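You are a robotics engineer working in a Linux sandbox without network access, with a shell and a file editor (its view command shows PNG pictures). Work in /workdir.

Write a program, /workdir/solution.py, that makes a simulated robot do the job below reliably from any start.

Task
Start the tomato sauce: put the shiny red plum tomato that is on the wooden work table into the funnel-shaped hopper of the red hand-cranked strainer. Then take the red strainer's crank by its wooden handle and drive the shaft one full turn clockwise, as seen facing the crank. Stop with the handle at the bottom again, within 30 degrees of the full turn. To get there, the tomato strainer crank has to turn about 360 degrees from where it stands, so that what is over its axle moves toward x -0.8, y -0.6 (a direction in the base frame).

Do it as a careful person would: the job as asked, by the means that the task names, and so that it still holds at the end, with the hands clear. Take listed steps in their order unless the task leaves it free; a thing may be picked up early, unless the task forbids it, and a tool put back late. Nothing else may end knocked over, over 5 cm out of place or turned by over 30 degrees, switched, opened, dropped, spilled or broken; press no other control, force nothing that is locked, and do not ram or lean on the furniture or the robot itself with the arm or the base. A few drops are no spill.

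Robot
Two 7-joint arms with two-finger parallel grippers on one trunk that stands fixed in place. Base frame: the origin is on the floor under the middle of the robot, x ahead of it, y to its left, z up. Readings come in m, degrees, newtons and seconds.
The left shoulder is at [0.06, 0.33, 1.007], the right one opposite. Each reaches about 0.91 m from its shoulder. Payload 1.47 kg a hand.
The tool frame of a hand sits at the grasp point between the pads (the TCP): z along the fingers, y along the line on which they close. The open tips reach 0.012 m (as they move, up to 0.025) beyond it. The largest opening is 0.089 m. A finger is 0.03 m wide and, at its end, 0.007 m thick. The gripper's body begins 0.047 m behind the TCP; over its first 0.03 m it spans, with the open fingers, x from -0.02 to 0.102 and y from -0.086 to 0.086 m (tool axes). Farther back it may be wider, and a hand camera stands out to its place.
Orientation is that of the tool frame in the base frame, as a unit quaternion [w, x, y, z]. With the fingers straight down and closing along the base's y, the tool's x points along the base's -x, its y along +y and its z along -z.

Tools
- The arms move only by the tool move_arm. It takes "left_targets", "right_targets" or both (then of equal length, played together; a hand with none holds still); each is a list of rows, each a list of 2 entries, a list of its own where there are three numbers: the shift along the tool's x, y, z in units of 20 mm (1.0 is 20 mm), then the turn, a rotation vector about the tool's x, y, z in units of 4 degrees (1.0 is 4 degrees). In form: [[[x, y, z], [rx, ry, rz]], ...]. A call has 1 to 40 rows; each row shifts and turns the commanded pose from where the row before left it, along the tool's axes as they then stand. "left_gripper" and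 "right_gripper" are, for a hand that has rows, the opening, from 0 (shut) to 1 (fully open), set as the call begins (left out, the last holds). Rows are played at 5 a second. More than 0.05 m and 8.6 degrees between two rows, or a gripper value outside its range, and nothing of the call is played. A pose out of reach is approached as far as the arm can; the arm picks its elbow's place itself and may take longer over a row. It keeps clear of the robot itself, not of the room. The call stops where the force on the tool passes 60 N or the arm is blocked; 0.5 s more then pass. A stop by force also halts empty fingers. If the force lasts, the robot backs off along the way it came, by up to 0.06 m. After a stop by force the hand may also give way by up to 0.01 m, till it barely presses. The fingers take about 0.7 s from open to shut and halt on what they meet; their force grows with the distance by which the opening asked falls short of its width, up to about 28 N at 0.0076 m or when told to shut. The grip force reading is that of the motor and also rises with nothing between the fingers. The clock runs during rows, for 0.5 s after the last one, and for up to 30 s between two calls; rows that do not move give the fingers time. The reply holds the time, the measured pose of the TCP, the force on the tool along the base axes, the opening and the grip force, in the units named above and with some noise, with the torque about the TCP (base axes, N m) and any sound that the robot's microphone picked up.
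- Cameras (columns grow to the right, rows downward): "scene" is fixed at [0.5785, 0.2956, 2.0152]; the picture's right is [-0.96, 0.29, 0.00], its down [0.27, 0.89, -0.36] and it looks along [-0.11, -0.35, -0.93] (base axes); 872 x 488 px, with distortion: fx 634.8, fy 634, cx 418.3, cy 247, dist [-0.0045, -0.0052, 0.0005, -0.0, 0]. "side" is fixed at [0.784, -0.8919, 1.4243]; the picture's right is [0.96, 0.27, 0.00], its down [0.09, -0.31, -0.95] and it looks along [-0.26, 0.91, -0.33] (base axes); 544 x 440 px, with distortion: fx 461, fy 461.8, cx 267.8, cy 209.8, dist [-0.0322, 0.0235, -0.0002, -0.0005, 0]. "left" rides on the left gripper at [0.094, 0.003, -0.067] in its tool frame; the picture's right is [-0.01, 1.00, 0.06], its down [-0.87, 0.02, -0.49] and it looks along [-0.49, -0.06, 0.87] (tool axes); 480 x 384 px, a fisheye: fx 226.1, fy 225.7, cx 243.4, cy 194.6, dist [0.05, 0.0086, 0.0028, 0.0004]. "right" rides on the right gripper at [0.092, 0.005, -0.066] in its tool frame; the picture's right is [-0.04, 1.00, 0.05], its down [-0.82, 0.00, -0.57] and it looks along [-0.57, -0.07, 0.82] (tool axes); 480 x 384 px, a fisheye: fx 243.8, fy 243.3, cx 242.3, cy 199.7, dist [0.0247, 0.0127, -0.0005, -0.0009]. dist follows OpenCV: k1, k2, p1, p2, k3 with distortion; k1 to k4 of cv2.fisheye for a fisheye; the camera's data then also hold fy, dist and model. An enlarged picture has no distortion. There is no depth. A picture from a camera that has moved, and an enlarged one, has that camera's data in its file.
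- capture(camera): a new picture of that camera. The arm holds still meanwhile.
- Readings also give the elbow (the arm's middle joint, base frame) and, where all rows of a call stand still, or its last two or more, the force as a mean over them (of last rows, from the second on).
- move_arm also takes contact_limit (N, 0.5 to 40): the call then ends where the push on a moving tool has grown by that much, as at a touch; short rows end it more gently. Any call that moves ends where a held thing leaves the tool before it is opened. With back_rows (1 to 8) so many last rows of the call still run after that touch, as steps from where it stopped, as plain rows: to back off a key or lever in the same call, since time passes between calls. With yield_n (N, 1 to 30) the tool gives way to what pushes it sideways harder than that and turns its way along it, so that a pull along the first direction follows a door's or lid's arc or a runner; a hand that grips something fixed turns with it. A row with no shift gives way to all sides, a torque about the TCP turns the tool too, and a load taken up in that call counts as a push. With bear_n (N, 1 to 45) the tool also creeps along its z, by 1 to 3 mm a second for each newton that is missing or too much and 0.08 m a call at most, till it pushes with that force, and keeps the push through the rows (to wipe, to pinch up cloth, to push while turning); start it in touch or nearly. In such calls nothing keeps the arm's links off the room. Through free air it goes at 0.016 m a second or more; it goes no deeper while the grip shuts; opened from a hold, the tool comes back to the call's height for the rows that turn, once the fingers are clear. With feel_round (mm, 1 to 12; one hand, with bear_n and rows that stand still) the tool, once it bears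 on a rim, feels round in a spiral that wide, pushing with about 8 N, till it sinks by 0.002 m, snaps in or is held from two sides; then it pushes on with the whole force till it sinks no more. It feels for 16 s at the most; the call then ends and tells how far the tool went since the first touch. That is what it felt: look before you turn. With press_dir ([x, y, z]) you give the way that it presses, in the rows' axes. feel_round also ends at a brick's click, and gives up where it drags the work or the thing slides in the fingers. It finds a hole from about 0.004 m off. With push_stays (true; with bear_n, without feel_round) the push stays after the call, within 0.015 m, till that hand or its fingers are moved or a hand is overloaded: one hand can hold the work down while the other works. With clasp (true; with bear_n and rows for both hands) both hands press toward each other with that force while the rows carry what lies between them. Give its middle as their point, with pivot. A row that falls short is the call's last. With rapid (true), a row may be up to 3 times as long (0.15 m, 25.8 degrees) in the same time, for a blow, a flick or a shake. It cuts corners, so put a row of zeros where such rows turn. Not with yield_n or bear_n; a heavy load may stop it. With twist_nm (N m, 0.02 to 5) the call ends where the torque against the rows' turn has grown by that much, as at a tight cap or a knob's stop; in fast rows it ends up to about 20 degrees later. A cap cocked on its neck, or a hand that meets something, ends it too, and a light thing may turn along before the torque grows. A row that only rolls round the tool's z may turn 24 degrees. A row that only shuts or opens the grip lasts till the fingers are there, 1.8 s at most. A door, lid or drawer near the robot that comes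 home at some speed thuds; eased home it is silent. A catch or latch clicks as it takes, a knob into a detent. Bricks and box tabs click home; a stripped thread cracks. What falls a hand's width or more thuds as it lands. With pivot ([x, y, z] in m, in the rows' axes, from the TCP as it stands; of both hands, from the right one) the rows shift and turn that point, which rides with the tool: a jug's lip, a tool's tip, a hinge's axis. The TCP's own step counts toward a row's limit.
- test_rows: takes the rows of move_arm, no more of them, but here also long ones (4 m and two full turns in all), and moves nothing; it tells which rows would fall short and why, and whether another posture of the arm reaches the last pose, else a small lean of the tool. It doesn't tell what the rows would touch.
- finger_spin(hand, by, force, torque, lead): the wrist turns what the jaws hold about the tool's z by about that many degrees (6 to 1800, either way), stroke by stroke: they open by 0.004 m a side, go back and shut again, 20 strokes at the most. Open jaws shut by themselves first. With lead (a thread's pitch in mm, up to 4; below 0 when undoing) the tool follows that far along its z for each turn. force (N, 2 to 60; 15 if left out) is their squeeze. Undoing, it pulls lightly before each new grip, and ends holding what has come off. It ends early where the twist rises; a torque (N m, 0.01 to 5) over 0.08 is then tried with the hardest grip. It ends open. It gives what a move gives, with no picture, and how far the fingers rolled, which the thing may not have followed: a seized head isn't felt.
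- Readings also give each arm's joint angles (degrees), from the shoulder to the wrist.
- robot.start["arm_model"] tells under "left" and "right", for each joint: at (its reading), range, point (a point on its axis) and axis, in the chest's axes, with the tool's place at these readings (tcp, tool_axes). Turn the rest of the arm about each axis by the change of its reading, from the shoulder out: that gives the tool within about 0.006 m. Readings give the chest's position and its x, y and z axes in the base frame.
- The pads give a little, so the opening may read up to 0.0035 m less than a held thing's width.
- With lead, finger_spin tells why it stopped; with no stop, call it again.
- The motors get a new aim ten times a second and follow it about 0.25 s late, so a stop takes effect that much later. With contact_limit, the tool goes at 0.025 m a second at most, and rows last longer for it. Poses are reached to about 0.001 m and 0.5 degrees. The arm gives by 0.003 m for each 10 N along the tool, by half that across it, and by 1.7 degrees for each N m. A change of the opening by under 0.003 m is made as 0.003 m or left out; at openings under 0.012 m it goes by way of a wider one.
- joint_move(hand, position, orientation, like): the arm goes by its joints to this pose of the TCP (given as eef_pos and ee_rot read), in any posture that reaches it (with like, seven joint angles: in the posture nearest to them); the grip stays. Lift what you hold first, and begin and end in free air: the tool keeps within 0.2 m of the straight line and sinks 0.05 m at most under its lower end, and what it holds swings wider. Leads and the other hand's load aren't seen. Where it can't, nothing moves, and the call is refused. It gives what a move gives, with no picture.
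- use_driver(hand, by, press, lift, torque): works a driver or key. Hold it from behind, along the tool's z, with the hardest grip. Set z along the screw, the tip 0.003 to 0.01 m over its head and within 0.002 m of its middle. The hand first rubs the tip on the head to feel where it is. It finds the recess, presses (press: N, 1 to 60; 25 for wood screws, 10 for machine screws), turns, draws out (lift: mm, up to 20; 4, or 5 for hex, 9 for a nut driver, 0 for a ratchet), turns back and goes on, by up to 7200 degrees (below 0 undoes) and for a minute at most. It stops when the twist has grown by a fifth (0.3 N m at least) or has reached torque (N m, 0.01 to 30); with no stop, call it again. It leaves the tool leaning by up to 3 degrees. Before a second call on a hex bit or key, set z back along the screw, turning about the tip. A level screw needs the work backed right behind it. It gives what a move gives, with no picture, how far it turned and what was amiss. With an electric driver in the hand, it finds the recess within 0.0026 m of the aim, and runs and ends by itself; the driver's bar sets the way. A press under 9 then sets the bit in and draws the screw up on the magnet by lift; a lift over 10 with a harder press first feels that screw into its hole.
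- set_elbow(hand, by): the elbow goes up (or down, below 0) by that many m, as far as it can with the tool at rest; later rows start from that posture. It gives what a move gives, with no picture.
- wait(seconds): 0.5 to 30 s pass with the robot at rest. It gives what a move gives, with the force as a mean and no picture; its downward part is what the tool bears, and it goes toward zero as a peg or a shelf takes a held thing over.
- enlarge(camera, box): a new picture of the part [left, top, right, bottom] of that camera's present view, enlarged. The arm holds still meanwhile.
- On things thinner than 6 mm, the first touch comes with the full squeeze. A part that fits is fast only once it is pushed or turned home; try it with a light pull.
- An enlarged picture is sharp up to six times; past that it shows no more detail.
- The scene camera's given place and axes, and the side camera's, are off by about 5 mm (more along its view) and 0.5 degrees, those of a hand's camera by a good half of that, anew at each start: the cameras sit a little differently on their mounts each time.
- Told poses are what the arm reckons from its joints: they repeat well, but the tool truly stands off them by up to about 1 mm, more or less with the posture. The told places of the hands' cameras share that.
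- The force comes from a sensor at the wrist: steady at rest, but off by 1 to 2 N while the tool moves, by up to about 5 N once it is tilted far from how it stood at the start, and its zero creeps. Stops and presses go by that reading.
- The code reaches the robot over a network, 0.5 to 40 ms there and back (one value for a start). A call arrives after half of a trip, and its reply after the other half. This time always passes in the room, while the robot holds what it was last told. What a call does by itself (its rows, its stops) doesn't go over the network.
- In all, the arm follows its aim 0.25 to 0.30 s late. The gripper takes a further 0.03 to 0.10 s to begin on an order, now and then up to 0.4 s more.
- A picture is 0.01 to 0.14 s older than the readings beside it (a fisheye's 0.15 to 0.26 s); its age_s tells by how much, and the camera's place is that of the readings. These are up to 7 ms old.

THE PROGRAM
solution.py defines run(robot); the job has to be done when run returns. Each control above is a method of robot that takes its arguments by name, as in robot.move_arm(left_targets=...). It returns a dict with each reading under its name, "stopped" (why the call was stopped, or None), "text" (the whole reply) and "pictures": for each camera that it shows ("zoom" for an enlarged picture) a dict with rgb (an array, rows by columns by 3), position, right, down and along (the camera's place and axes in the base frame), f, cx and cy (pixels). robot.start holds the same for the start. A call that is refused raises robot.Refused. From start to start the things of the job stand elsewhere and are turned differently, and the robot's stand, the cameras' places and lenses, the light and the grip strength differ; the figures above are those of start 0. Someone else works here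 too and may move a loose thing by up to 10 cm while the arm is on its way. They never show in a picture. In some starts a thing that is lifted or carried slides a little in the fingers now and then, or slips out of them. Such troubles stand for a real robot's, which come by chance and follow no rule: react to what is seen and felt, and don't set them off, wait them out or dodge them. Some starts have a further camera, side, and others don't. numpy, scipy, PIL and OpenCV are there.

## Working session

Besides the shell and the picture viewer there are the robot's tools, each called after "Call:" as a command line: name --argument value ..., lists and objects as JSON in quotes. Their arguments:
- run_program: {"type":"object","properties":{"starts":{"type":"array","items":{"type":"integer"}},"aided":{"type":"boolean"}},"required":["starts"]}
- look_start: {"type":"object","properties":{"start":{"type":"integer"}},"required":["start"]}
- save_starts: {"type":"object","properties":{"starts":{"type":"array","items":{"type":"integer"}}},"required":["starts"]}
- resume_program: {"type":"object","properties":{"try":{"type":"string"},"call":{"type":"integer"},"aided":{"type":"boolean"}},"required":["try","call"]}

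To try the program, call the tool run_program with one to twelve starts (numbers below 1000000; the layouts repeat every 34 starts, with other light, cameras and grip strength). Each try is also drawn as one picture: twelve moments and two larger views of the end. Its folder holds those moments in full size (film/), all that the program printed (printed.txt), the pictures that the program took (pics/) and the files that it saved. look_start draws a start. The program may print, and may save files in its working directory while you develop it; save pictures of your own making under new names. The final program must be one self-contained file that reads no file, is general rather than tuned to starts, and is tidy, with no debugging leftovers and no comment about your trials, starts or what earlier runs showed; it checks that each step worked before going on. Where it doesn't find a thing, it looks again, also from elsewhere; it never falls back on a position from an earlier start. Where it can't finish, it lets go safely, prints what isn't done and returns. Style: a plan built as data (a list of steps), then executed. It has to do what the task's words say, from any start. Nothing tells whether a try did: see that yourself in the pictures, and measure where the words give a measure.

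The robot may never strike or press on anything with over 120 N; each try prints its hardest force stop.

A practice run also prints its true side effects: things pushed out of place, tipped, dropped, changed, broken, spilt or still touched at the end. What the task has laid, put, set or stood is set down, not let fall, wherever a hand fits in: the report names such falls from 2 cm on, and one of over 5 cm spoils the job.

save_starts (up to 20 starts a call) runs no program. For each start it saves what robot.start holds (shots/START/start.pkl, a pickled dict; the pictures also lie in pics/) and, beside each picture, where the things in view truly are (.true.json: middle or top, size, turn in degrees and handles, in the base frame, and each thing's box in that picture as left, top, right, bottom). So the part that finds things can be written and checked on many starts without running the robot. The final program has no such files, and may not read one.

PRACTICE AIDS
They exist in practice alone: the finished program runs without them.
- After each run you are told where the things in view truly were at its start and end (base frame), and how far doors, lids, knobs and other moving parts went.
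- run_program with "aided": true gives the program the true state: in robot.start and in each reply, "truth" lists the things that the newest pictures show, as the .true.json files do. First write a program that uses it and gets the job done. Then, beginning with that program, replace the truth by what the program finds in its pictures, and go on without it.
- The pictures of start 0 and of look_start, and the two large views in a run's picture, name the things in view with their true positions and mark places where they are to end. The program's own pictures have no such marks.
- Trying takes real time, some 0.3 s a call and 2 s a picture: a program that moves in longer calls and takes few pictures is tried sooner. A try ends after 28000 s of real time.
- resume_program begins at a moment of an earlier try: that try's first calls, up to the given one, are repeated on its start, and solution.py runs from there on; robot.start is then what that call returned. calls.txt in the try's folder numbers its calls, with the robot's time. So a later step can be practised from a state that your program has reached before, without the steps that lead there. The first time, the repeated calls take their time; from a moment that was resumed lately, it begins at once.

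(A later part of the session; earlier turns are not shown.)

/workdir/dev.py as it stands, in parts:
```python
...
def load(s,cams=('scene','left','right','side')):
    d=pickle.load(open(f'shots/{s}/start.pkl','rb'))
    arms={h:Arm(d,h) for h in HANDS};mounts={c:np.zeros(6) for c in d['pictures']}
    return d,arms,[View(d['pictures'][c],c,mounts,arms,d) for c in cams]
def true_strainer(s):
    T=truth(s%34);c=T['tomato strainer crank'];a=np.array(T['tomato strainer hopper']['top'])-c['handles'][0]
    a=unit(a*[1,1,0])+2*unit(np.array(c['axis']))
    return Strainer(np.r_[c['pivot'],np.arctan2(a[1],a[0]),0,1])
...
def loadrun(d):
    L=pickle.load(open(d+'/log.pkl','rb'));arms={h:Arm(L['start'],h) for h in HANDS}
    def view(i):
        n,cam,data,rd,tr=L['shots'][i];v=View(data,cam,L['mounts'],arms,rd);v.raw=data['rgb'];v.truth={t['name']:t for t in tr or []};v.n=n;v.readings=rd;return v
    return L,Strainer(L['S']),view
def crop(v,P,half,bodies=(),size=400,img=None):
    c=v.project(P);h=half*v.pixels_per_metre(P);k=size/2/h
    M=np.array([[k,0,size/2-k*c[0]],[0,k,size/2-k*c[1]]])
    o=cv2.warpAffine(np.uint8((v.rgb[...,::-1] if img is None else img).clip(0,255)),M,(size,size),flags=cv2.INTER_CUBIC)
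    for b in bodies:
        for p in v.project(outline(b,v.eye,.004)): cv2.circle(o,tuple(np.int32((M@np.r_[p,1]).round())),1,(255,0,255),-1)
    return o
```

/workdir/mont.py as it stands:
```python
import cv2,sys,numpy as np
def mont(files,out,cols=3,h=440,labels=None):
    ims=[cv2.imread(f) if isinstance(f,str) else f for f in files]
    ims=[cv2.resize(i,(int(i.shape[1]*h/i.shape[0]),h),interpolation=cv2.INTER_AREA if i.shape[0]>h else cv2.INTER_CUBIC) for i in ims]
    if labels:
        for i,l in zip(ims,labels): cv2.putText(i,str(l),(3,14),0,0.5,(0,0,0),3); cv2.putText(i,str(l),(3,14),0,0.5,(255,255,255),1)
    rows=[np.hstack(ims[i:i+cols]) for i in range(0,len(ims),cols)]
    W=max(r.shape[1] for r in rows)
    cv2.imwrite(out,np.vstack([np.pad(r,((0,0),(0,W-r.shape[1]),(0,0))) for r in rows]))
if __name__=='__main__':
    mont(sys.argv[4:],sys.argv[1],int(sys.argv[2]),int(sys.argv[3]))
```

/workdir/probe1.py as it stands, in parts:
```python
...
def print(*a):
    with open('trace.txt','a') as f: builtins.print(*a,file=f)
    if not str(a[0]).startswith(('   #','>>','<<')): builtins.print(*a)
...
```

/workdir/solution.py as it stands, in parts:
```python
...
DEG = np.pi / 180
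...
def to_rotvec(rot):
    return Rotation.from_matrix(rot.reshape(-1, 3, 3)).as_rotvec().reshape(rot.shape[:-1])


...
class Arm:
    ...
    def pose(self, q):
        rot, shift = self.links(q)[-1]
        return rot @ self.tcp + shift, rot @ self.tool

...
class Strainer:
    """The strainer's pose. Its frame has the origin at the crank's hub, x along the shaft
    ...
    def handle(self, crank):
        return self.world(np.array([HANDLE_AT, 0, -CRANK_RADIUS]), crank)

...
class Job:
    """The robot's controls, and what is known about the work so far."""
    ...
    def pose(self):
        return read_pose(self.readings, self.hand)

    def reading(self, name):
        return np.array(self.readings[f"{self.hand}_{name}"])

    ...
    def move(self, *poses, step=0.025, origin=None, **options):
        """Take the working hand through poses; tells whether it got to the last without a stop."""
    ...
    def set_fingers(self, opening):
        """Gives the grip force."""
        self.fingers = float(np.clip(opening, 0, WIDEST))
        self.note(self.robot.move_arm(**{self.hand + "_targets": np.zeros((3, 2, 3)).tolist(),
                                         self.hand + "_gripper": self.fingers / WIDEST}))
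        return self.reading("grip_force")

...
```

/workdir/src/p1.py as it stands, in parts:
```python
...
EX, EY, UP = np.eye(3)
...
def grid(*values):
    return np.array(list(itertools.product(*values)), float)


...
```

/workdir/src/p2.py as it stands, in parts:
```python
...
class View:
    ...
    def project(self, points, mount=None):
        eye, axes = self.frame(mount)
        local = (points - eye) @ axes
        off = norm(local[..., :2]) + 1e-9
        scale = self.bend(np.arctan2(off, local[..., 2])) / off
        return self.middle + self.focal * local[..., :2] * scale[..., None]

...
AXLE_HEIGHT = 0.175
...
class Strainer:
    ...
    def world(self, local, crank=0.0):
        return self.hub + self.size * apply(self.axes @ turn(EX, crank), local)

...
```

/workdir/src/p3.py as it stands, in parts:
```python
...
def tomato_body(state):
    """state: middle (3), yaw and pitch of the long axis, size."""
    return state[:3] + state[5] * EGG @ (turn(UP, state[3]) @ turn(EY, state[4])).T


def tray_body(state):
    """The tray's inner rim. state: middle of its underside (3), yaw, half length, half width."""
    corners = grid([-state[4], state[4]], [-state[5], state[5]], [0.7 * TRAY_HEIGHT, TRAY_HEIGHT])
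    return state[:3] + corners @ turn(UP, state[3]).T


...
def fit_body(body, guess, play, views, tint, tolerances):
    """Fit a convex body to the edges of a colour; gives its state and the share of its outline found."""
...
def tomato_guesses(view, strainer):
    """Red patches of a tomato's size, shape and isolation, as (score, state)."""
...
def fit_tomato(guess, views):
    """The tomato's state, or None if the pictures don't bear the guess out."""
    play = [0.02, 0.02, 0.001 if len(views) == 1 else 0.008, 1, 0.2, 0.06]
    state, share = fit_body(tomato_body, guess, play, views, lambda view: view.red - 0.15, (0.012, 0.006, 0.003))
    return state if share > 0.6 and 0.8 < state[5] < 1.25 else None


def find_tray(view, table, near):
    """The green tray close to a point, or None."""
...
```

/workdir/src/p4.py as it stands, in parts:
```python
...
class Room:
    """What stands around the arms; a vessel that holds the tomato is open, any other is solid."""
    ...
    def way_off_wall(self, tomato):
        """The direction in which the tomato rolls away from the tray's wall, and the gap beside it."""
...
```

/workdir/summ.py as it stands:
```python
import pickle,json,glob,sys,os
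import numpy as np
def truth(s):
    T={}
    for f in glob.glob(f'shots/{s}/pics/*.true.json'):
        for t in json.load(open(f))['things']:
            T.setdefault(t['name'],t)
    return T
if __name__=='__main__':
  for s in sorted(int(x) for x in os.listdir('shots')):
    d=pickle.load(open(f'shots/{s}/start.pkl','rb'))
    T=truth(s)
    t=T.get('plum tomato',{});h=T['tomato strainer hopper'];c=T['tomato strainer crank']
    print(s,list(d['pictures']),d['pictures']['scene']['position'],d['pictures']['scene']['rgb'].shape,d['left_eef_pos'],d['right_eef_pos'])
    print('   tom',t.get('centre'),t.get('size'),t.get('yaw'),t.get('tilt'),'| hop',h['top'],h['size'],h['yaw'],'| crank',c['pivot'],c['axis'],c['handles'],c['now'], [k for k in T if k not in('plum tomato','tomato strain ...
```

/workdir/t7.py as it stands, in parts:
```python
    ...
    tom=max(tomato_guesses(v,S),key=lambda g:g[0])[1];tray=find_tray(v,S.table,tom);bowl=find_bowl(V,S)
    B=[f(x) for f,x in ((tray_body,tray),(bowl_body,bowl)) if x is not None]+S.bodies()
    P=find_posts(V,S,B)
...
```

```bash
cd /workdir && cat > tr.py <<'E'
import sys,re
t=open(sys.argv[1]+'/trace.txt').read().split('\n')
a=sys.argv[2] if len(sys.argv)>2 else ''
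n=int(sys.argv[3]) if len(sys.argv)>3 else 999
i=[k for k,l in enumerate(t) if a in l][int(sys.argv[4]) if len(sys.argv)>4 else 0]
for l in t[i:i+n]:
    l=re.sub(r"stopped in row (\d+) \(\w+ hand\): the force on the tool changed.*",r"TOUCH\1",l)
    l=re.sub(r"[',\[\]{}:]|array|centre|np.float64|\w+_gripper|contact_|move_ ","",l);l=re.sub(r"(?<![\d])0\.(\d)",r".\1",l)
    if not re.fullmatch(r"<< [\d.]+s\s*",l): print(' '.join(l.split())[:200])
E
python tr.py runs/009_start0 '' 85; python tr.py runs/009_start19 grip_handle 24
```

```text
>> find_strainer
<< 1.8s .4683 .1376 1.0321 5.4024 .0025 .9986
>> find_tomato
<< .2s (( .8247 -.1999 .8804 2.5142 .146 .9541) ( .7931 -.2293 .8574 .7672 .0781 .0638) gap .0161)
>> reach_tomato
# 1 joint r 9.0 .5705 -.1989 1.3018 F .1 .0 -.3 o .0888 .0 q 13 15 17 45 -27 105 -40
# 2 joint r 11.7 .8103 -.193 .9827 F .3 -.1 .1 o .0888 .1 q 3 53 27 44 -40 69 50
<< 4.3s cost 12.20 tilt 24 off 12 width .0389 local -.0022 -0. .0139
>> measure_tomato
# 3 capture right .828 -.204 .881 yaw -136.0 tilt 17 .448 .163 .948 now .0 .801 -.234 .876 yaw -140.0 tilt 0
# 4 r 13.1 .7511 -.2047 1.0134 F .4 -.5 .3 o .0888 .0 q -5 35 30 71 -37 62 54
# 5 capture right .828 -.204 .881 yaw -136.0 tilt 17 .448 .163 .948 now .0 .801 -.234 .876 yaw -140.0 tilt 0
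<< .2s (( .8282 -.2028 .8844 2.4672 .0124 .9964) ( .8005 -.2334 .8615 .6521 .0793 .0612) gap .0194)
>> free_tomato
<< .1s (( .8282 -.2028 .8844 2.4672 .0124 .9964) ( .8005 -.2334 .8615 .6521 .0793 .0612) gap .0194)
>> grip_tomato
# 6 joint r 18.1 .6274 -.1771 1.6146 F 2.4 1.4 -1.5 o .0888 .1 q 4 10 23 46 -54 40 54
# 7 joint r 19.9 .8121 -.1986 .9911 F .4 -.4 .0 o .0888 .1 q 1 51 28 47 -42 67 27
# 8 r 21.3 .8122 -.1987 .9914 F .1 -.2 .1 o .064 .2 q 1 51 28 47 -42 67 27 .0636
# 9 r 22.4 .8177 -.2012 .9538 F .4 -.1 .5 o .064 .1 q 0 53 27 51 -42 62 29
# 10 capture right .828 -.204 .881 yaw -136.0 tilt 17 .448 .163 .948 now .0 .801 -.234 .876 yaw -140.0 tilt 0
# 11 r 26.7 .8241 -.2053 .9019 F .5 -.2 .5 o .064 .2 q 0 56 25 53 -43 57 31 limit 3
# 12 r 28.1 .8245 -.2045 .9021 F .4 -.1 .2 o .0488 .0 q 0 56 25 53 -43 57 31 .0487
# 13 r 29.2 .8245 -.2044 .9021 F .4 -.1 .1 o .046 .0 q 0 56 25 53 -43 57 31 .0456
# 14 r 30.4 .8245 -.2045 .9021 F .4 -.1 .2 o .0439 3.4 q 0 56 25 53 -43 57 31 .0425
# 15 r 31.6 .8245 -.2044 .9021 F .4 -.2 .2 o .0464 .0 q 0 56 25 53 -43 57 31 .0456
# 16 r 33.0 .8245 -.2045 .902 F .4 -.1 .2 o .0436 4.9 q 0 56 25 53 -43 57 31 .0414
<< 3.6s cost 12.45 tilt 25 off 35 width .0456 local -.0038 -.0047 .0176
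>> carry_tomato
# 17 r 34.6 .8117 -.199 .9903 F .3 -.1 -.4 o .0436 5.0 q 2 51 26 48 -40 66 27
# 18 r 38.0 .6534 -.1253 1.2071 F .8 -.6 -.7 o .0436 4.5 q 0 24 38 55 -29 86 17
# 19 r 41.1 .5135 .0838 1.2187 F .3 .1 -.5 o .0436 4.4 q 14 27 50 51 -25 91 9
>> set_tomato_down
# 20 capture right .517 .084 1.196 yaw -86.0 tilt 11 .448 .163 .948 now .0
# 21 r 43.8 .5139 .0851 1.1434 F .4 -.2 -.3 o .0436 4.7 q 3 20 51 74 -19 74 10
# 22 r 48.6 .5138 .0852 1.1085 F .4 -.3 .5 o .0436 5.2 q 1 19 51 82 -17 67 10 limit 3 TOUCH22
# 23 r 50.0 .5138 .0852 1.1085 F .4 -.1 .0 o .0512 .1 q 1 19 51 82 -17 67 10 .0506
# 24 r 52.2 .5134 .0854 1.2238 F .4 -.2 -.3 o .0512 .0 q 17 28 47 47 -25 93 10
<< .7s .4685 .138 1.0327 5.4003 -.0001 .9987
>> check_hopper
# 25 r 53.8 .5123 .086 1.2238 F .3 .1 -.3 o .0888 .0 q 17 28 47 47 -25 93 10 .0888
# 26 capture right .512 .088 1.085 yaw -89.0 tilt 17 .448 .163 .948 now .0
>> reach_handle
# 27 joint r 57.2 .4656 -.0737 1.325 F .3 -.2 -.1 o .0888 .1 q 13 9 28 47 -11 108 -63
# 28 joint r 59.4 .3628 -.2042 1.3239 F .2 -.1 -.1 o .0888 .1 q 18 -5 3 58 0 126 -137
# 29 joint l 61.6 .3626 .2278 1.2186 F .0 .2 .0 o .0888 .0 q 11 -13 -1 87 11 117 -80
# 30 joint l 63.5 .3577 .3435 1.1123 F .1 .1 .0 o .0888 .0 q -20 -18 -2 113 23 108 -22
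# 31 joint l 66.8 .4165 .2402 1.0097 F .1 .0 .3 o .0888 .1 q -32 -31 23 141 48 73 104
<< 1.4s cost .79
>> grip_handle
# 32 l 68.3 .4164 .2401 1.0097 F .0 -.1 .0 o .0549 .1 q -32 -31 23 141 48 73 104 .055
# 33 capture left .512 .088 1.085 yaw -89.0 tilt 17 .448 .163 .948 now .0
# 34 l 70.7 .4256 .206 .9556 F .0 .1 .0 o .0549 .0 q -29 -26 30 145 53 61 103
# 35 l 73.3 .4343 .1824 .9165 F .0 .2 .1 o .0549 .1 q -29 -20 37 147 58 52 101 limit 5
# 36 l 74.9 .434 .1824 .9165 F 2.5 -.4 .0 o .0248 27.7 q -29 -20 36 147 58 52 101 .0
<< .8s .4687 .1378 1.0325 5.4006 .003 .9992
>> turn_crank
# 37 l 77.2 .4942 .2325 .9484 F -2.7 -.9 -3.3 o .0244 27.5 q -35 -10 33 134 47 56 103
# 38 l 79.6 .5216 .2552 1.0313 F -2.0 .2 -5.2 o .0248 27.7 q -37 -9 30 120 40 67 110
# 39 l 82.0 .4992 .237 1.1199 F 9.7 3.9 4.0 o .0256 27.4 q -36 -17 27 114 41 79 116
Could not turn the crank once the hand fell short of its aim
# 40 l 84.2 .4988 .2366 1.1203 F .0 .0 -.1 o .0549 .0 q -36 -17 27 114 41 79 116 .055
# 41 l 86.4 .4823 .292 1.2061 F .0 .1 .2 o .0549 .0 q -38 -13 20 97 38 96 118
>> reach_handle
# 42 joint l 88.7 .4962 .3028 1.1672 F .1 .5 .0 o .0549 .1 q -38 -12 20 102 37 90 114
# 43 joint l 89.6 .5052 .313 1.1254 F .2 .1 .0 o .0549 .1 q -38 -10 20 107 37 85 111
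<< 1.4s cost .32
>> grip_handle
# 44 l 90.8 .5053 .3126 1.1259 F .0 .0 .2 o .0549 .0 q -38 -11 20 107 37 85 111 .055
# 45 capture left .512 .088 1.085 yaw -89.0 tilt 17 .496 .202 1.089 now 132.5
# 46 l 93.2 .5126 .2853 1.0778 F -.7 11.0 6.4 o .0549 .0 q -35 -11 22 115 39 76 110
Could not grip the handle the hand fell short of its aim
>> reach_handle
# 47 joint l 96.4 .3605 .6841 1.5373 F .0 .0 -.5 o .0549 .1 q -21 -24 -28 88 47 43 118
# 48 joint l 98.9 .5018 .313 1.1284 F -.1 .0 -.1 o .0549 .1 q -35 -11 18 108 36 85 112
<< 1.4s cost .32
>> grip_handle
# 49 l 100.9 .5018 .313 1.1284 F -.1 .1 .0 o .0549 .1 q -35 -11 18 108 36 85 112 .055
# 50 capture left .512 .088 1.085 yaw -89.0 tilt 17 .496 .203 1.088 now 131.6
# 51 l 103.5 .5108 .2857 1.0775 F -3.9 12.4 4.5 o .0553 .7 q -33 -11 20 116 39 76 110
Could not grip the handle the hand fell short of its aim
>> reach_handle
# 52 joint l 107.6 .3617 .6909 1.5304 F -.1 .0 .0 o .0549 .1 q -18 -24 -30 88 46 42 118
>> grip_handle
# 44 r 85.0 .4354 .0287 .9696 F -.5 -1.2 -.8 o .0549 .0 q 85 45 -38 72 -19 102 140 .055
# 45 capture right .479 -.183 1.078 yaw -142.0 tilt 26 .466 -.086 .942 now .0
# 46 r 87.3 .4512 -.0256 .9362 F -.6 -1.0 -.7 o .0549 .2 q 86 39 -39 88 -22 91 143
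# 47 r 89.7 .4621 -.0615 .9116 F -.4 -1.1 -.3 o .0549 .1 q 86 36 -40 97 -24 84 145 limit 5
# 48 r 91.2 .4621 -.0614 .9116 F -.4 -1.0 -.5 o .0256 26.8 q 86 36 -40 97 -24 84 145 .0
<< .8s .4694 -.1178 1.0263 4.8383 .002 .9993
>> turn_crank
# 49 r 93.6 .546 -.0514 .9438 F 8.7 -.4 -19.2 o .0252 26.6 q 75 45 -40 78 -23 87 135
# 50 r 95.9 .5777 -.0473 1.0302 F 1.9 -2.3 -9.1 o .0252 26.5 q 69 48 -42 60 -23 97 126
# 51 r 98.3 .5417 -.0513 1.1084 F -1.8 -2.4 -14.8 o .0252 26.9 q 73 41 -43 58 -26 104 122
# 52 r 100.6 .4613 -.061 1.143 F 4.2 2.3 -18.5 o .0256 26.3 q 87 26 -45 74 -32 109 128
# 53 r 103.0 .3815 -.0704 1.1179 F 1.0 2.8 6.7 o .0252 26.5 q 102 14 -45 91 -35 112 142
Could not turn the crank once the hand fell short of its aim
# 54 r 105.5 .3834 -.0705 1.1208 F -.6 -.9 -.8 o .0549 .1 q 101 14 -45 90 -35 112 141 .055
# 55 r 107.7 .3525 .0144 1.1655 F -.6 -1.3 -.8 o .0549 .0 q 94 34 -42 57 -28 126 130
>> reach_handle
# 56 joint r 112.4 .2749 -.0466 1.2372 F -.1 -.3 -.2 o .0549 .0 q 85 2 -21 68 -17 128 -3
# 57 joint r 115.8 .1523 -.1578 1.3174 F -.1 .3 -.5 o .0549 .1 q 84 -30 -9 80 -5 129 -137
# 58 joint l 117.6 .32 .1414 1.2383 F .1 -.1 -.1 o .0888 .1 q 51 -34 -19 106 11 93 -107
# 59 joint l 119.3 .4492 .0281 1.2042 F .4 .0 .0 o .0888 .1 q 28 -18 -6 115 51 62 -78
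<< 1.7s cost .71
>> grip_handle
# 60 l 120.9 .4491 .0281 1.2042 F .5 .1 -.1 o .0549 .1 q 28 -18 -6 115 51 62 -78 .055
```

```bash
cd /workdir && sed -n 46,52p runs/009_start19/calls.txt | cut -c1-400; cat > probe3.py <<'E'
def run(robot):
    np.set_printoptions(suppress=True,linewidth=200,precision=1)
    job=Job.__new__(Job);job.robot=robot;job.readings=robot.start;job.hand='right'
    S=Strainer([.4694,-.1178,1.0263,4.8383,.002,.9993])
    aim,rot=job.pose();off=aim-S.handle(S.crank);builtins.print('tool axes in strainer frame',(S.axes.T@rot).T.round(2).tolist(),off*1e3)
    def show(tag,look=False):
        p,R=job.pose();r=job.readings
        extra=[l for l in r['text'].split('\n') if not l.startswith(('t:','left_','right_','chest','left joints allow','right joints allow'))]
        now=[t['now'] for t in robot.capture(camera='right')['truth'] if 'crank' in t['name']] if look else ''
        builtins.print(tag,r['t'],'err',(p-aim)@rot*1e3,'rot',to_rotvec(R@rot.T)@S.axes/DEG,'F',job.reading('ft_force')@rot,'T',job.reading('torque')@S.axes*10,job.reading('opening'),now,extra or '')
    for k in range(8):
        a=(np.linspace(0,45.25,10)[1:]+45.25*k)*DEG;pts=S.handle(a)+off
        job.move(*[(p,rot) for p in pts],origin=(aim,rot));aim=pts[-1];show('%d'%(a[-1]/DEG),True)
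        job.readings=robot.wait(seconds=1);show('  wait')
    job.set_fingers(.055);show('open',True)
E
cat src/p*.py probe1.py probe3.py > solution.py
```

```text
46 87.3 s move_arm
47 89.7 s move_arm
48 91.2 s move_arm
49 93.6 s move_arm
50 95.9 s move_arm
51 98.3 s move_arm
52 100.6 s move_arm
```

Call:
resume_program --try "009_start19" --call 48 --aided true

```text
start 19: the program ran to its end; ended at 126 s after 26 calls; force stops 0; side effects: none; picture: runs/010_start19/film.png
truly, at the start (base frame, m): plum tomato middle [0.542, -0.547, 0.875], turned -175.0 degrees; tomato strainer hopper top [0.478, -0.187, 1.061], turned 7.0 degrees; tomato strainer crank middle [0.466, -0.086, 0.942], turned to 0.0 degrees (shut 0.0, open 360.0)
truly, at the end (base frame, m): plum tomato middle [0.479, -0.183, 1.078], turned -142.0 degrees; tomato strainer hopper top [0.478, -0.187, 1.061], turned 7.0 degrees; tomato strainer crank middle [0.462, -0.086, 0.942], turned to 357.5 degrees (shut 0.0, open 360.0); sauce bowl middle [0.478, -0.372, 0.898], turned -36.0 degrees; nutcracker lever middle [0.781, -0.198, 1.023], turned to -0.0 degrees (shut 0.0, open 85.0)
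truly, parts that move: tomato strainer crank turns from 0 (shut) to 360 (open) degrees: 0 at the start, -0.3 to 357.5 on the way, 357.5 at the end; nutcracker lever turns from 0 (shut) to 85 (open) degrees: -0 at the start, -0 to -0 on the way, -0 at the end; citrus press lever turns from 0 (shut) to 72 (open) degrees: 0 at the start, 0 to 0 on the way, 0 at the end
tool axes in strainer frame [[0.57, -0.22, 0.79], [-0.0, -0.97, -0.26], [0.82, 0.15, -0.55]] [-0.1 -0.4  0.1]
45 93.6 err [-3.6 -0.2  2.9] rot [0.9 0.7 0.1] F [-13.9  -0.3   9.8] T [7.3 3.5 1.5] 0.0252 [44.9] 
  wait 95.1 err [-3.5 -0.5  2.8] rot [0.9 0.7 0.1] F [-13.8  -0.7   9.8] T [7.1 3.6 1.2] 0.0252  
90 97.5 err [ 1.4 -2.  -0.4] rot [1.4 0.5 0.1] F [-6.6  0.6  7. ] T [8.5 2.2 1.5] 0.0248 [93.2] 
  wait 99.1 err [ 2.2 -2.2 -1.2] rot [1.  0.4 0. ] F [-4.9 -0.4  6.1] T [6.8 2.2 1.9] 0.0248  
135 101.4 err [-1.   0.2  0.4] rot [ 1.2  0.7 -0.1] F [-10.2   5.7   9.7] T [9.1 3.2 1. ] 0.0252 [136.7] 
  wait 103.0 err [-0.3  0.5 -0. ] rot [ 1.   0.7 -0.3] F [-9.4  7.7  8.1] T [ 6.6  2.2 -0.4] 0.0252  
181 105.3 err [-1.  -2.8 -0.4] rot [1.4 1.3 0.7] F [-21.3  -1.3  12.8] T [9.3 5.8 3.8] 0.0256 [179.8] 
  wait 106.9 err [-0.9 -2.6 -0.5] rot [1.4 1.3 0.8] F [-21.   -1.   12.4] T [8.8 6.6 1.8] 0.0256  
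226 109.3 err [ 8.4 -5.7 -7.4] rot [2.  0.2 0.4] F [ 3.6 -2.7 -6. ] T [ 8.3 -2.   2.9] 0.0252 [223.0] 
  wait 110.8 err [ 8.3 -5.6 -7.3] rot [2.  0.2 0.4] F [ 3.9 -2.4 -5.9] T [ 8.3 -2.   2.6] 0.0252  
271 113.2 err [ 7.5 -3.1 -6.8] rot [ 1.4  0.  -0.3] F [ 4.   5.  -4.6] T [ 6.  -2.  -0.6] 0.0256 [267.0] 
  wait 114.8 err [ 7.3 -2.9 -6.7] rot [ 1.2  0.3 -0.2] F [ 3.7  5.7 -4.2] T [ 6.1 -1.6  0.4] 0.0256  
316 117.2 err [ 1.9  5.6 -2.5] rot [ 0.5  0.3 -0.1] F [-9.  22.5  6. ] T [ 4.4  1.6 -1.7] 0.0244 [310.3] 
  wait 118.8 err [ 2.1  5.7 -2.7] rot [ 0.4  0.5 -0. ] F [-8.5 22.8  5. ] T [ 3.4  1.3 -4.5] 0.0244  
362 121.2 err [-9.3  9.7  5.6] rot [1.  0.5 0.4] F [-28.7  19.8  17.7] T [10.7  3.2  0.2] 0.0231 [356.5] 
  wait 122.8 err [-9.5  9.2  5.7] rot [0.9 0.6 0.5] F [-30.   20.2  18.8] T [11.2  2.9  0.5] 0.0237  
open 125.6 err [-9.8  7.9  6.1] rot [1.8 0.6 0.3] F [-0.1  1.   1. ] T [ 1.2 -0.4  1.6] 0.0549 [357.5]
```

```bash
cd /workdir && export OMP_NUM_THREADS=1 OPENBLAS_NUM_THREADS=1; python tr.py runs/009_start29 measure_tomato 112 | grep -v "^>>" | sed 's/ q [-0-9 ]* / /; s/ .415 -.195 .959 now .0//' | grep -v "joint\|o .0888\|o .000" | cut -c1-130; echo; python tr.py runs/009_start33 measure_tomato 52 | grep -v "^>>" | sed 's/ .452 .157 .948 now .0//' | grep -v "joint\|o .0888" | cut -c1-130; sed -i '/^ims=\[\]$/,$d' t7.py; sed -i 's/((tray_body,tray),(bowl_body,bowl))/((bowl_body,bowl),)/' t7.py; python t7.py
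```

```text
# 3 capture right .388 -.855 .891 yaw 178.0 tilt 17 .328 -.87 .887 yaw 174.0 tilt 0
# 5 capture right .388 -.855 .891 yaw 178.0 tilt 17 .328 -.87 .887 yaw 174.0 tilt 0
<< .2s (( .3887 -.8554 .8899 1.7 .1955 .9531) ( .3249 -.8718 .8678 1.5083 .0556 .0926) gap .0113)
<< .0s (( .3887 -.8554 .8899 1.7 .1955 .9531) ( .3249 -.8718 .8678 1.5083 .0556 .0926) gap .0113)
# 8 r 16.4 .3936 -.8579 .9966 F .0 -.1 .2 o .0647 .1 .0646
# 9 r 17.5 .3907 -.8585 .9574 F .3 .1 .2 o .0647 .2 -33
# 10 capture right .388 -.855 .891 yaw 178.0 tilt 17 .328 -.87 .887 yaw 174.0 tilt 0
# 11 r 20.2 .39 -.8591 .9332 F .2 .3 1.3 o .0647 .4 limit 3 TOUCH11
Could not grip the tomato a finger met something on the way down
# 12 r 21.4 .39 -.8591 .9332 F .5 .4 1.1 o .0647 .6 .0646
# 13 r 23.1 .3963 -.8564 1.0225 F .6 .1 -.1 o .0647 .0 -32
# 14 capture scene .39 -.857 .891 yaw 179.0 tilt 20 .328 -.87 .887 yaw 174.0 tilt 0
# 15 capture right .39 -.857 .891 yaw 179.0 tilt 20 .328 -.87 .887 yaw 174.0 tilt 0
# 16 capture left .39 -.857 .891 yaw 179.0 tilt 20 .328 -.87 .887 yaw 174.0 tilt 0
# 17 capture side .39 -.857 .891 yaw 179.0 tilt 20 .328 -.87 .887 yaw 174.0 tilt 0
<< .3s (( .3921 -.8592 .8954 1.7008 .0427 .9297) ( .3319 -.8734 .8724 1.4974 .0542 .0887) gap .0115)
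<< 3.2s cost 6.54 tilt 7 off 60 width .0480 local .0001 0. .0098
# 21 capture right .39 -.857 .891 yaw 179.0 tilt 20 .328 -.87 .887 yaw 174.0 tilt 0
# 23 capture right .39 -.857 .891 yaw 179.0 tilt 20 .328 -.87 .887 yaw 174.0 tilt 0
<< .2s (( .3901 -.859 .8925 1.6808 .0916 .9509) ( .327 -.8742 .8705 1.507 .0551 .0889) gap .0080)
# 26 capture right .39 -.857 .891 yaw 179.0 tilt 20 .328 -.87 .887 yaw 174.0 tilt 0
Could not make room for the fingers the tomato is no longer where it was measured
# 27 capture scene .39 -.857 .891 yaw 179.0 tilt 20 .328 -.87 .887 yaw 174.0 tilt 0
# 28 capture right .39 -.857 .891 yaw 179.0 tilt 20 .328 -.87 .887 yaw 174.0 tilt 0
# 29 capture left .39 -.857 .891 yaw 179.0 tilt 20 .328 -.87 .887 yaw 174.0 tilt 0
# 30 capture side .39 -.857 .891 yaw 179.0 tilt 20 .328 -.87 .887 yaw 174.0 tilt 0
<< .3s (( .3868 -.8614 .8954 1.6644 .0531 .9321) ( .3256 -.8749 .8724 1.4673 .0547 .0896) gap .0118)
<< 2.9s cost 7.11 tilt 12 off 47 width .0455 local .0011 -.0014 .0167
# 33 capture right .39 -.857 .891 yaw 179.0 tilt 20 .328 -.87 .887 yaw 174.0 tilt 0
# 35 capture right .39 -.857 .891 yaw 179.0 tilt 20 .328 -.87 .887 yaw 174.0 tilt 0
<< .2s (( .39 -.8581 .8917 1.7208 .1633 .96 ) ( .3259 -.8726 .8695 1.5287 .0511 .0865) gap .0042)
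# 38 capture right .39 -.857 .891 yaw 179.0 tilt 20 .328 -.87 .887 yaw 174.0 tilt 0
# 39 r 48.5 .4034 -.8599 .9866 F -.2 -.5 .2 o .0 23.2 .0
# 40 r 50.5 .4054 -.8593 .9476 F -.1 -.1 -.1 o .0 23.1 limit 3
# 41 r 54.9 .4061 -.8604 .9337 F .1 .1 .3 o .0 23.0 limit 1.5 TOUCH18
# 42 r 59.5 .3653 -.868 .9304 F -.2 -.2 2.1 o .0 23.2 bear_n 2
# 43 r 61.2 .3849 -.8634 .9859 F .4 -.4 .0 o .0 22.5 -53
# 45 capture right .38 -.865 .891 yaw 178.0 tilt 17 .325 -.875 .887 yaw 173.0 tilt 0
# 47 capture right .38 -.865 .891 yaw 178.0 tilt 17 .325 -.875 .887 yaw 173.0 tilt 0
<< 1.0s (( .38 -.8654 .8903 1.6279 .0862 .9434) ( .3232 -.8776 .8685 1.4168 .0545 .0865) gap .0138)
# 50 r 70.5 .3804 -.8651 .996 F -.2 .2 .3 o .0607 .0 .0612
# 51 r 71.6 .3793 -.8661 .9559 F .2 -.1 .1 o .0607 .1 -19
# 52 capture right .38 -.865 .891 yaw 178.0 tilt 17 .325 -.875 .887 yaw 173.0 tilt 0
# 53 r 74.4 .3778 -.868 .932 F .1 -.1 .6 o .0607 .1 limit 3 TOUCH11
Could not grip the tomato a finger met something on the way down
# 54 r 75.5 .3778 -.8679 .932 F .2 -.1 .7 o .0607 .1 .0612
# 55 r 77.5 .3818 -.864 1.0224 F .4 .2 .1 o .0607 .1 -18
# 56 capture scene .367 -.867 .889 yaw -178.0 tilt 26 .325 -.876 .887 yaw 173.0 tilt 0
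# 57 capture right .367 -.867 .889 yaw -178.0 tilt 26 .325 -.876 .887 yaw 173.0 tilt 0
# 58 capture left .367 -.867 .889 yaw -178.0 tilt 26 .325 -.876 .887 yaw 173.0 tilt 0
# 59 capture side .367 -.867 .889 yaw -178.0 tilt 26 .325 -.876 .887 yaw 173.0 tilt 0
<< .3s (( .3703 -.8684 .8954 1.6272 .0181 .9109) ( .3277 -.8781 .8724 1.4806 .0537 .0858) gap .0263)
<< 3.6s cost 8.39 tilt 10 off 0 width .0364 local 0. -.0013 .0165
# 63 capture right .367 -.867 .889 yaw -178.0 tilt 26 .325 -.876 .887 yaw 173.0 tilt 0
# 65 capture right .367 -.867 .889 yaw -178.0 tilt 26 .325 -.876 .887 yaw 173.0 tilt 0
<< .2s (( .3676 -.8653 .8923 1.7439 .1919 .9036) ( .3221 -.8767 .8712 1.4744 .0535 .0851) gap .0235)
<< .0s (( .3676 -.8653 .8923 1.7439 .1919 .9036) ( .3221 -.8767 .8712 1.4744 .0535 .0851) gap .0235)
# 68 r 94.3 .3712 -.8655 .9988 F -.2 .3 -.1 o .0541 .1 .0541
# 69 r 95.5 .3694 -.8649 .9595 F .1 .3 .1 o .0541 .1 15
# 70 capture right .367 -.867 .889 yaw -178.0 tilt 26 .325 -.876 .887 yaw 173.0 tilt 0
# 71 r 100.3 .3656 -.8648 .9111 F .0 .3 -.1 o .0541 .0 limit 3
# 72 r 101.7 .3656 -.8648 .9111 F .0 .3 -.1 o .0389 .0 .0392
# 73 r 102.8 .3656 -.8648 .9112 F .1 .1 .1 o .037 1.5 .0361
# 74 r 104.0 .3656 -.8648 .9112 F .0 .2 -.1 o .0396 .1 .0392
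# 75 r 105.1 .3656 -.8648 .9113 F .1 .2 .2 o .0356 6.8 .0341
<< 2.3s cost 8.84 tilt 10 off 0 width .0361 local -0. -.0044 .0167
# 76 r 106.8 .3709 -.8643 1.0007 F .2 .6 -.3 o .0356 6.5 15
# 77 r 110.4 .3797 -.6936 1.2228 F .3 .4 -.9 o .0356 6.5 26
# 78 r 115.1 .4046 -.2951 1.2349 F .2 -.1 -.8 o .0356 6.6 89

# 3 capture right .836 -.296 .881 yaw -138.0 tilt 17 .812 -.356 .874 yaw -136.0 tilt 0
# 5 capture right .836 -.296 .881 yaw -138.0 tilt 17 .812 -.356 .874 yaw -136.0 tilt 0
<< .2s (( .8358 -.2943 .8865 2.4218 .0563 1.0211) ( .8134 -.3529 .8631 .7284 .0809 .0563) gap .0050)
# 8 capture right .836 -.296 .881 yaw -138.0 tilt 17 .812 -.356 .874 yaw -136.0 tilt 0
# 9 r 18.1 .8266 -.2774 .9824 F .6 .5 .3 o .0 17.4 q 5 46 9 59 -46 56 72 .0
# 10 r 20.2 .8355 -.2848 .946 F .4 .2 .2 o .0 17.5 q 5 49 8 59 -47 53 74 limit 3
# 11 r 24.8 .8356 -.2848 .9291 F .1 .1 .9 o .0 17.6 q 5 50 8 60 -48 51 75 limit 1.5 TOUCH19
# 12 r 29.5 .8142 -.3192 .9285 F .3 .7 1.9 o .0 17.2 q 2 43 7 72 -49 46 77 bear_n 2
# 13 r 31.4 .8163 -.2941 .9819 F -.1 -.1 .0 o .0 17.8 q 4 42 8 66 -46 53 73
# 15 capture right .823 -.326 .881 yaw -136.0 tilt 20 .812 -.356 .874 yaw -136.0 tilt 0
# 17 capture right .823 -.326 .881 yaw -136.0 tilt 20 .812 -.356 .874 yaw -136.0 tilt 0
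<< .8s (( .8211 -.3249 .8719 2.3876 .0125 1.0725) ( .8106 -.3575 .8474 .7616 .0893 .0622) gap .0378)
# 20 r 42.2 .7919 -.3149 .9679 F .0 .0 -.3 o .064 .1 q -2 29 4 93 -59 20 71 .064
# 21 r 43.3 .8022 -.3179 .9301 F -.1 .8 -.2 o .064 .0 q 0 34 1 91 -63 17 75
# 22 capture right .823 -.326 .881 yaw -136.0 tilt 20 .812 -.356 .874 yaw -136.0 tilt 0
# 23 r 46.8 .8108 -.322 .8958 F .2 -.3 -.2 o .064 .1 q 1 39 -1 88 -66 14 80 limit 3 TOUCH15
Could not grip the tomato a finger met something on the way down
# 24 r 48.0 .8108 -.3218 .896 F .4 -.1 -.1 o .064 .2 q 1 39 -1 88 -66 14 80 .064
# 25 r 49.9 .7884 -.3131 .9831 F -.1 .4 -.2 o .064 .1 q -1 27 4 94 -57 20 68
# 26 capture scene .822 -.325 .881 yaw -136.0 tilt 20 .811 -.355 .874 yaw -135.0 tilt 0
# 27 capture right .822 -.325 .881 yaw -136.0 tilt 20 .811 -.355 .874 yaw -135.0 tilt 0
# 28 capture left .822 -.325 .881 yaw -136.0 tilt 20 .811 -.355 .874 yaw -135.0 tilt 0
# 29 capture side .822 -.325 .881 yaw -136.0 tilt 20 .811 -.355 .874 yaw -135.0 tilt 0
<< .2s (( .8202 -.3238 .8807 2.3993 .0508 1.0401) ( .8103 -.3554 .8576 .8021 .0843 .0568) gap .0339)
<< 4.5s cost 9.19 tilt 48 off 24 width .0446 local -.0032 0. .0119
# 33 capture right .822 -.325 .881 yaw -136.0 tilt 20 .811 -.355 .874 yaw -135.0 tilt 0
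# 35 capture right .822 -.325 .881 yaw -136.0 tilt 20 .811 -.355 .874 yaw -135.0 tilt 0
<< .2s (( .8194 -.3235 .8833 2.3862 .0961 1.0195) ( .8093 -.3546 .8599 .7634 .0836 .0581) gap .0344)
<< .0s (( .8194 -.3235 .8833 2.3862 .0961 1.0195) ( .8093 -.3546 .8599 .7634 .0836 .0581) gap .0344)
# 38 r 71.3 .7902 -.3131 .9812 F .0 .0 -.3 o .062 .1 q -2 28 6 93 -57 21 68 .0617
# 39 r 72.6 .8008 -.3166 .9418 F .1 -.1 -.1 o .062 .1 q -1 33 2 91 -61 18 73
```

View /workdir/pics/b.png

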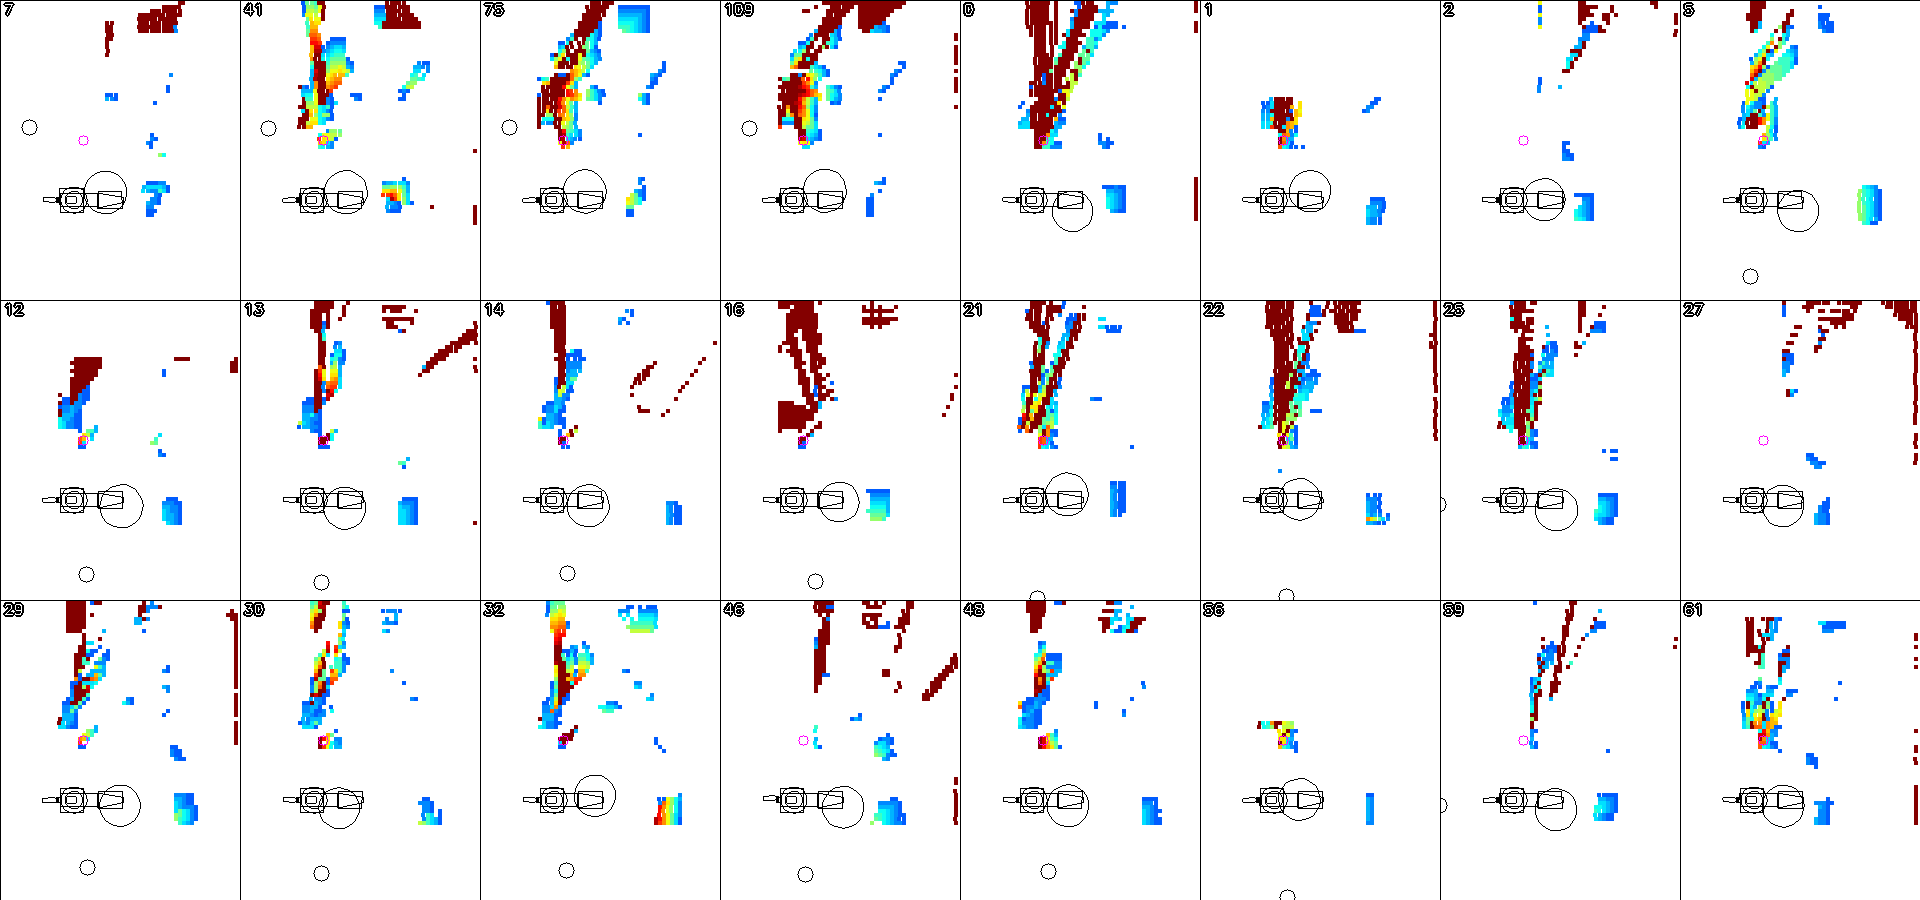

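```bash
cd /workdir && export OMP_NUM_THREADS=1 OPENBLAS_NUM_THREADS=1; cat > t12.py <<'E'
from dev import *
ims=[];LB=[]
def tray2(view,table,near):
    g=find_tray(view,table,near)
    warm=view.red+0.5*np.clip(view.yellow,0,.6)
    cool=np.clip(0.3-warm,0,0.33)
    return fit_body(tray_body,g+[0,0,0,0,.002,.002],[0.02, 0.02, 1e-4, 0.2, 0.01, 0.01],[view],lambda v:cool,(0.008,0.004))[0]
for d in sorted(glob.glob('runs/00[89]*')):
    L,S,view=loadrun(d);o=[]
    for i,sh in enumerate(L['shots']):
        if sh[1]!='right' or 'model' not in sh[2]: continue
        T={t['name']:t for t in sh[4]}
        if 'plum tomato' not in T or T['plum tomato']['centre'][2]>.92 or sh[3]['right_opening']<.08: continue
        v=view(i);D=v.truth['tomato dish'];T=v.truth['plum tomato']
        G=tomato_guesses(v,S);g=max(G,key=lambda g:g[0])[1] if G else np.r_[T['centre'],T['yaw']*DEG+1.57,0,1]
        g[2]=T['centre'][2];tom=fit_tomato(g,[v])
        if tom is None or not G: print('none',d,v.n,len(G));tom=g
        tt=np.r_[T['centre'],T['yaw']*DEG+1.57,0,T['size'][0]/.04]
        gap=lambda tray,tom:Room(S,np.zeros((0,3)),tray,None,tom).way_off_wall(tom)[1]*1e3
        a,b=find_tray(v,D['foot_top_z'][0],tom),tray2(v,D['foot_top_z'][0],tom)
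        t=gap(np.r_[D['centre'],D['yaw']*DEG,D['size'][0]/2,D['size'][1]/2],tt)
        o.append('%d: %.0f %+.1f %+.1f e%s'%(v.n,t,gap(a,tom)-t,gap(b,tom)-t,np.int32((1e3*(tom-tt))[[0,1,5]].round())))
        if len(o)==1 or (v.n in(26,47,23) and '29' in d) or v.n==17 and '009_start33' in d: ims.append(crop(v,b[:3]+.02*UP,.11,[tomato_body(tom),tray_body(b)],400));LB.append(d[5:]+' %d'%v.n)
    print(d,' | '.join(o))
mont(ims,'pics/a.png',4,400,LB)
ims=[]
for s in (7,2):
    d,arms,V=load(s,('scene','left','right'))
    for view in V:
        red, green, blue = np.moveaxis(view.rgb, -1, 0)
        wood = view.free & (np.abs(view.red) < 0.2) & (green > 1.25 * blue + 8) & (red > 0.3 * np.percentile(red, 95))
        im=view.rgb[...,::-1].copy();im[wood]=im[wood]*.6+[100,0,0];S=true_strainer(s)
        for p in view.project(S.world(grid([.117],[.3],np.arange(0,.3,.02)-AXLE_HEIGHT))): cv2.circle(im,tuple(np.int32(p)),2,(0,255,0),-1)
        ims.append(np.uint8(im.clip(0,255)))
mont(ims,'pics/b.png',3,380)
E
python t12.py
```

```text
runs/008_start19 3: 4 -4.9 -4.0 e[  1   1 -10]
runs/008_start29 3: 11 -2.7 -2.6 e[  0   1 -16]
runs/008_start33 3: 9 -6.9 -7.2 e[  6  -3 -40]
runs/008_start6 3: 5 -3.7 -3.5 e[  3   7 -79]
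runs/009_start0 3: 22 -3.2 -0.4 e[ 0  1 12] | 5: 22 -1.5 -1.2 e[ 1  1 19]
runs/009_start19 3: 4 -3.6 -3.0 e[0 1 0] | 5: 4 -6.2 -6.7 e[  2   4 -32] | 8: 4 -3.1 -3.1 e[-1  1  2] | 15: 25 -2.7 -3.6 e[ 1  1 -2] | 17: 25 -4.3 -3.9 e[-1  3  6]
runs/009_start29 3: 11 +8.3 +7.9 e[ 0  0 33] | 5: 11 -0.7 -1.6 e[ 0  3 33] | 21: 9 +5.8 +5.5 e[-1  0 27] | 23: 9 -0.9 -0.6 e[-2  0 41] | 26: 9 +1.9 +2.5 e[-7 -3 14] | 28: 9 +1.6 -3.3 e[-6 -2 24] | 33: 9 +3.4 +4.1 e[-2  1 28] | 35: 9 -4.8 -1.5 e[ 0  1 33] | 38: 9 +0.7 -3.1 e[-6 -1 24] | 45: 16 +1.8 +2.1 e[-1  1 15] | 47: 16 -2.8 -1.6 e[ 0  2 17] | 63: 29 -2.9 -0.8 e[1 5 6] | 65: 29 -5.3 -2.3 e[2 3 9]
runs/009_start33 3: 9 -2.9 -2.7 e[-1  1  7] | 5: 9 -4.7 -3.4 e[  1   4 -56] | 8: 9 -3.6 -0.9 e[-3  1  8] | 15: 39 -3.8 -4.9 e[-2  1 10] | 17: 39 -4.4 -4.2 e[-5  1 -9] | 33: 39 -4.0 -2.8 e[-3  0  7] | 35: 39 -4.2 -1.4 e[-3  1 -7]
```

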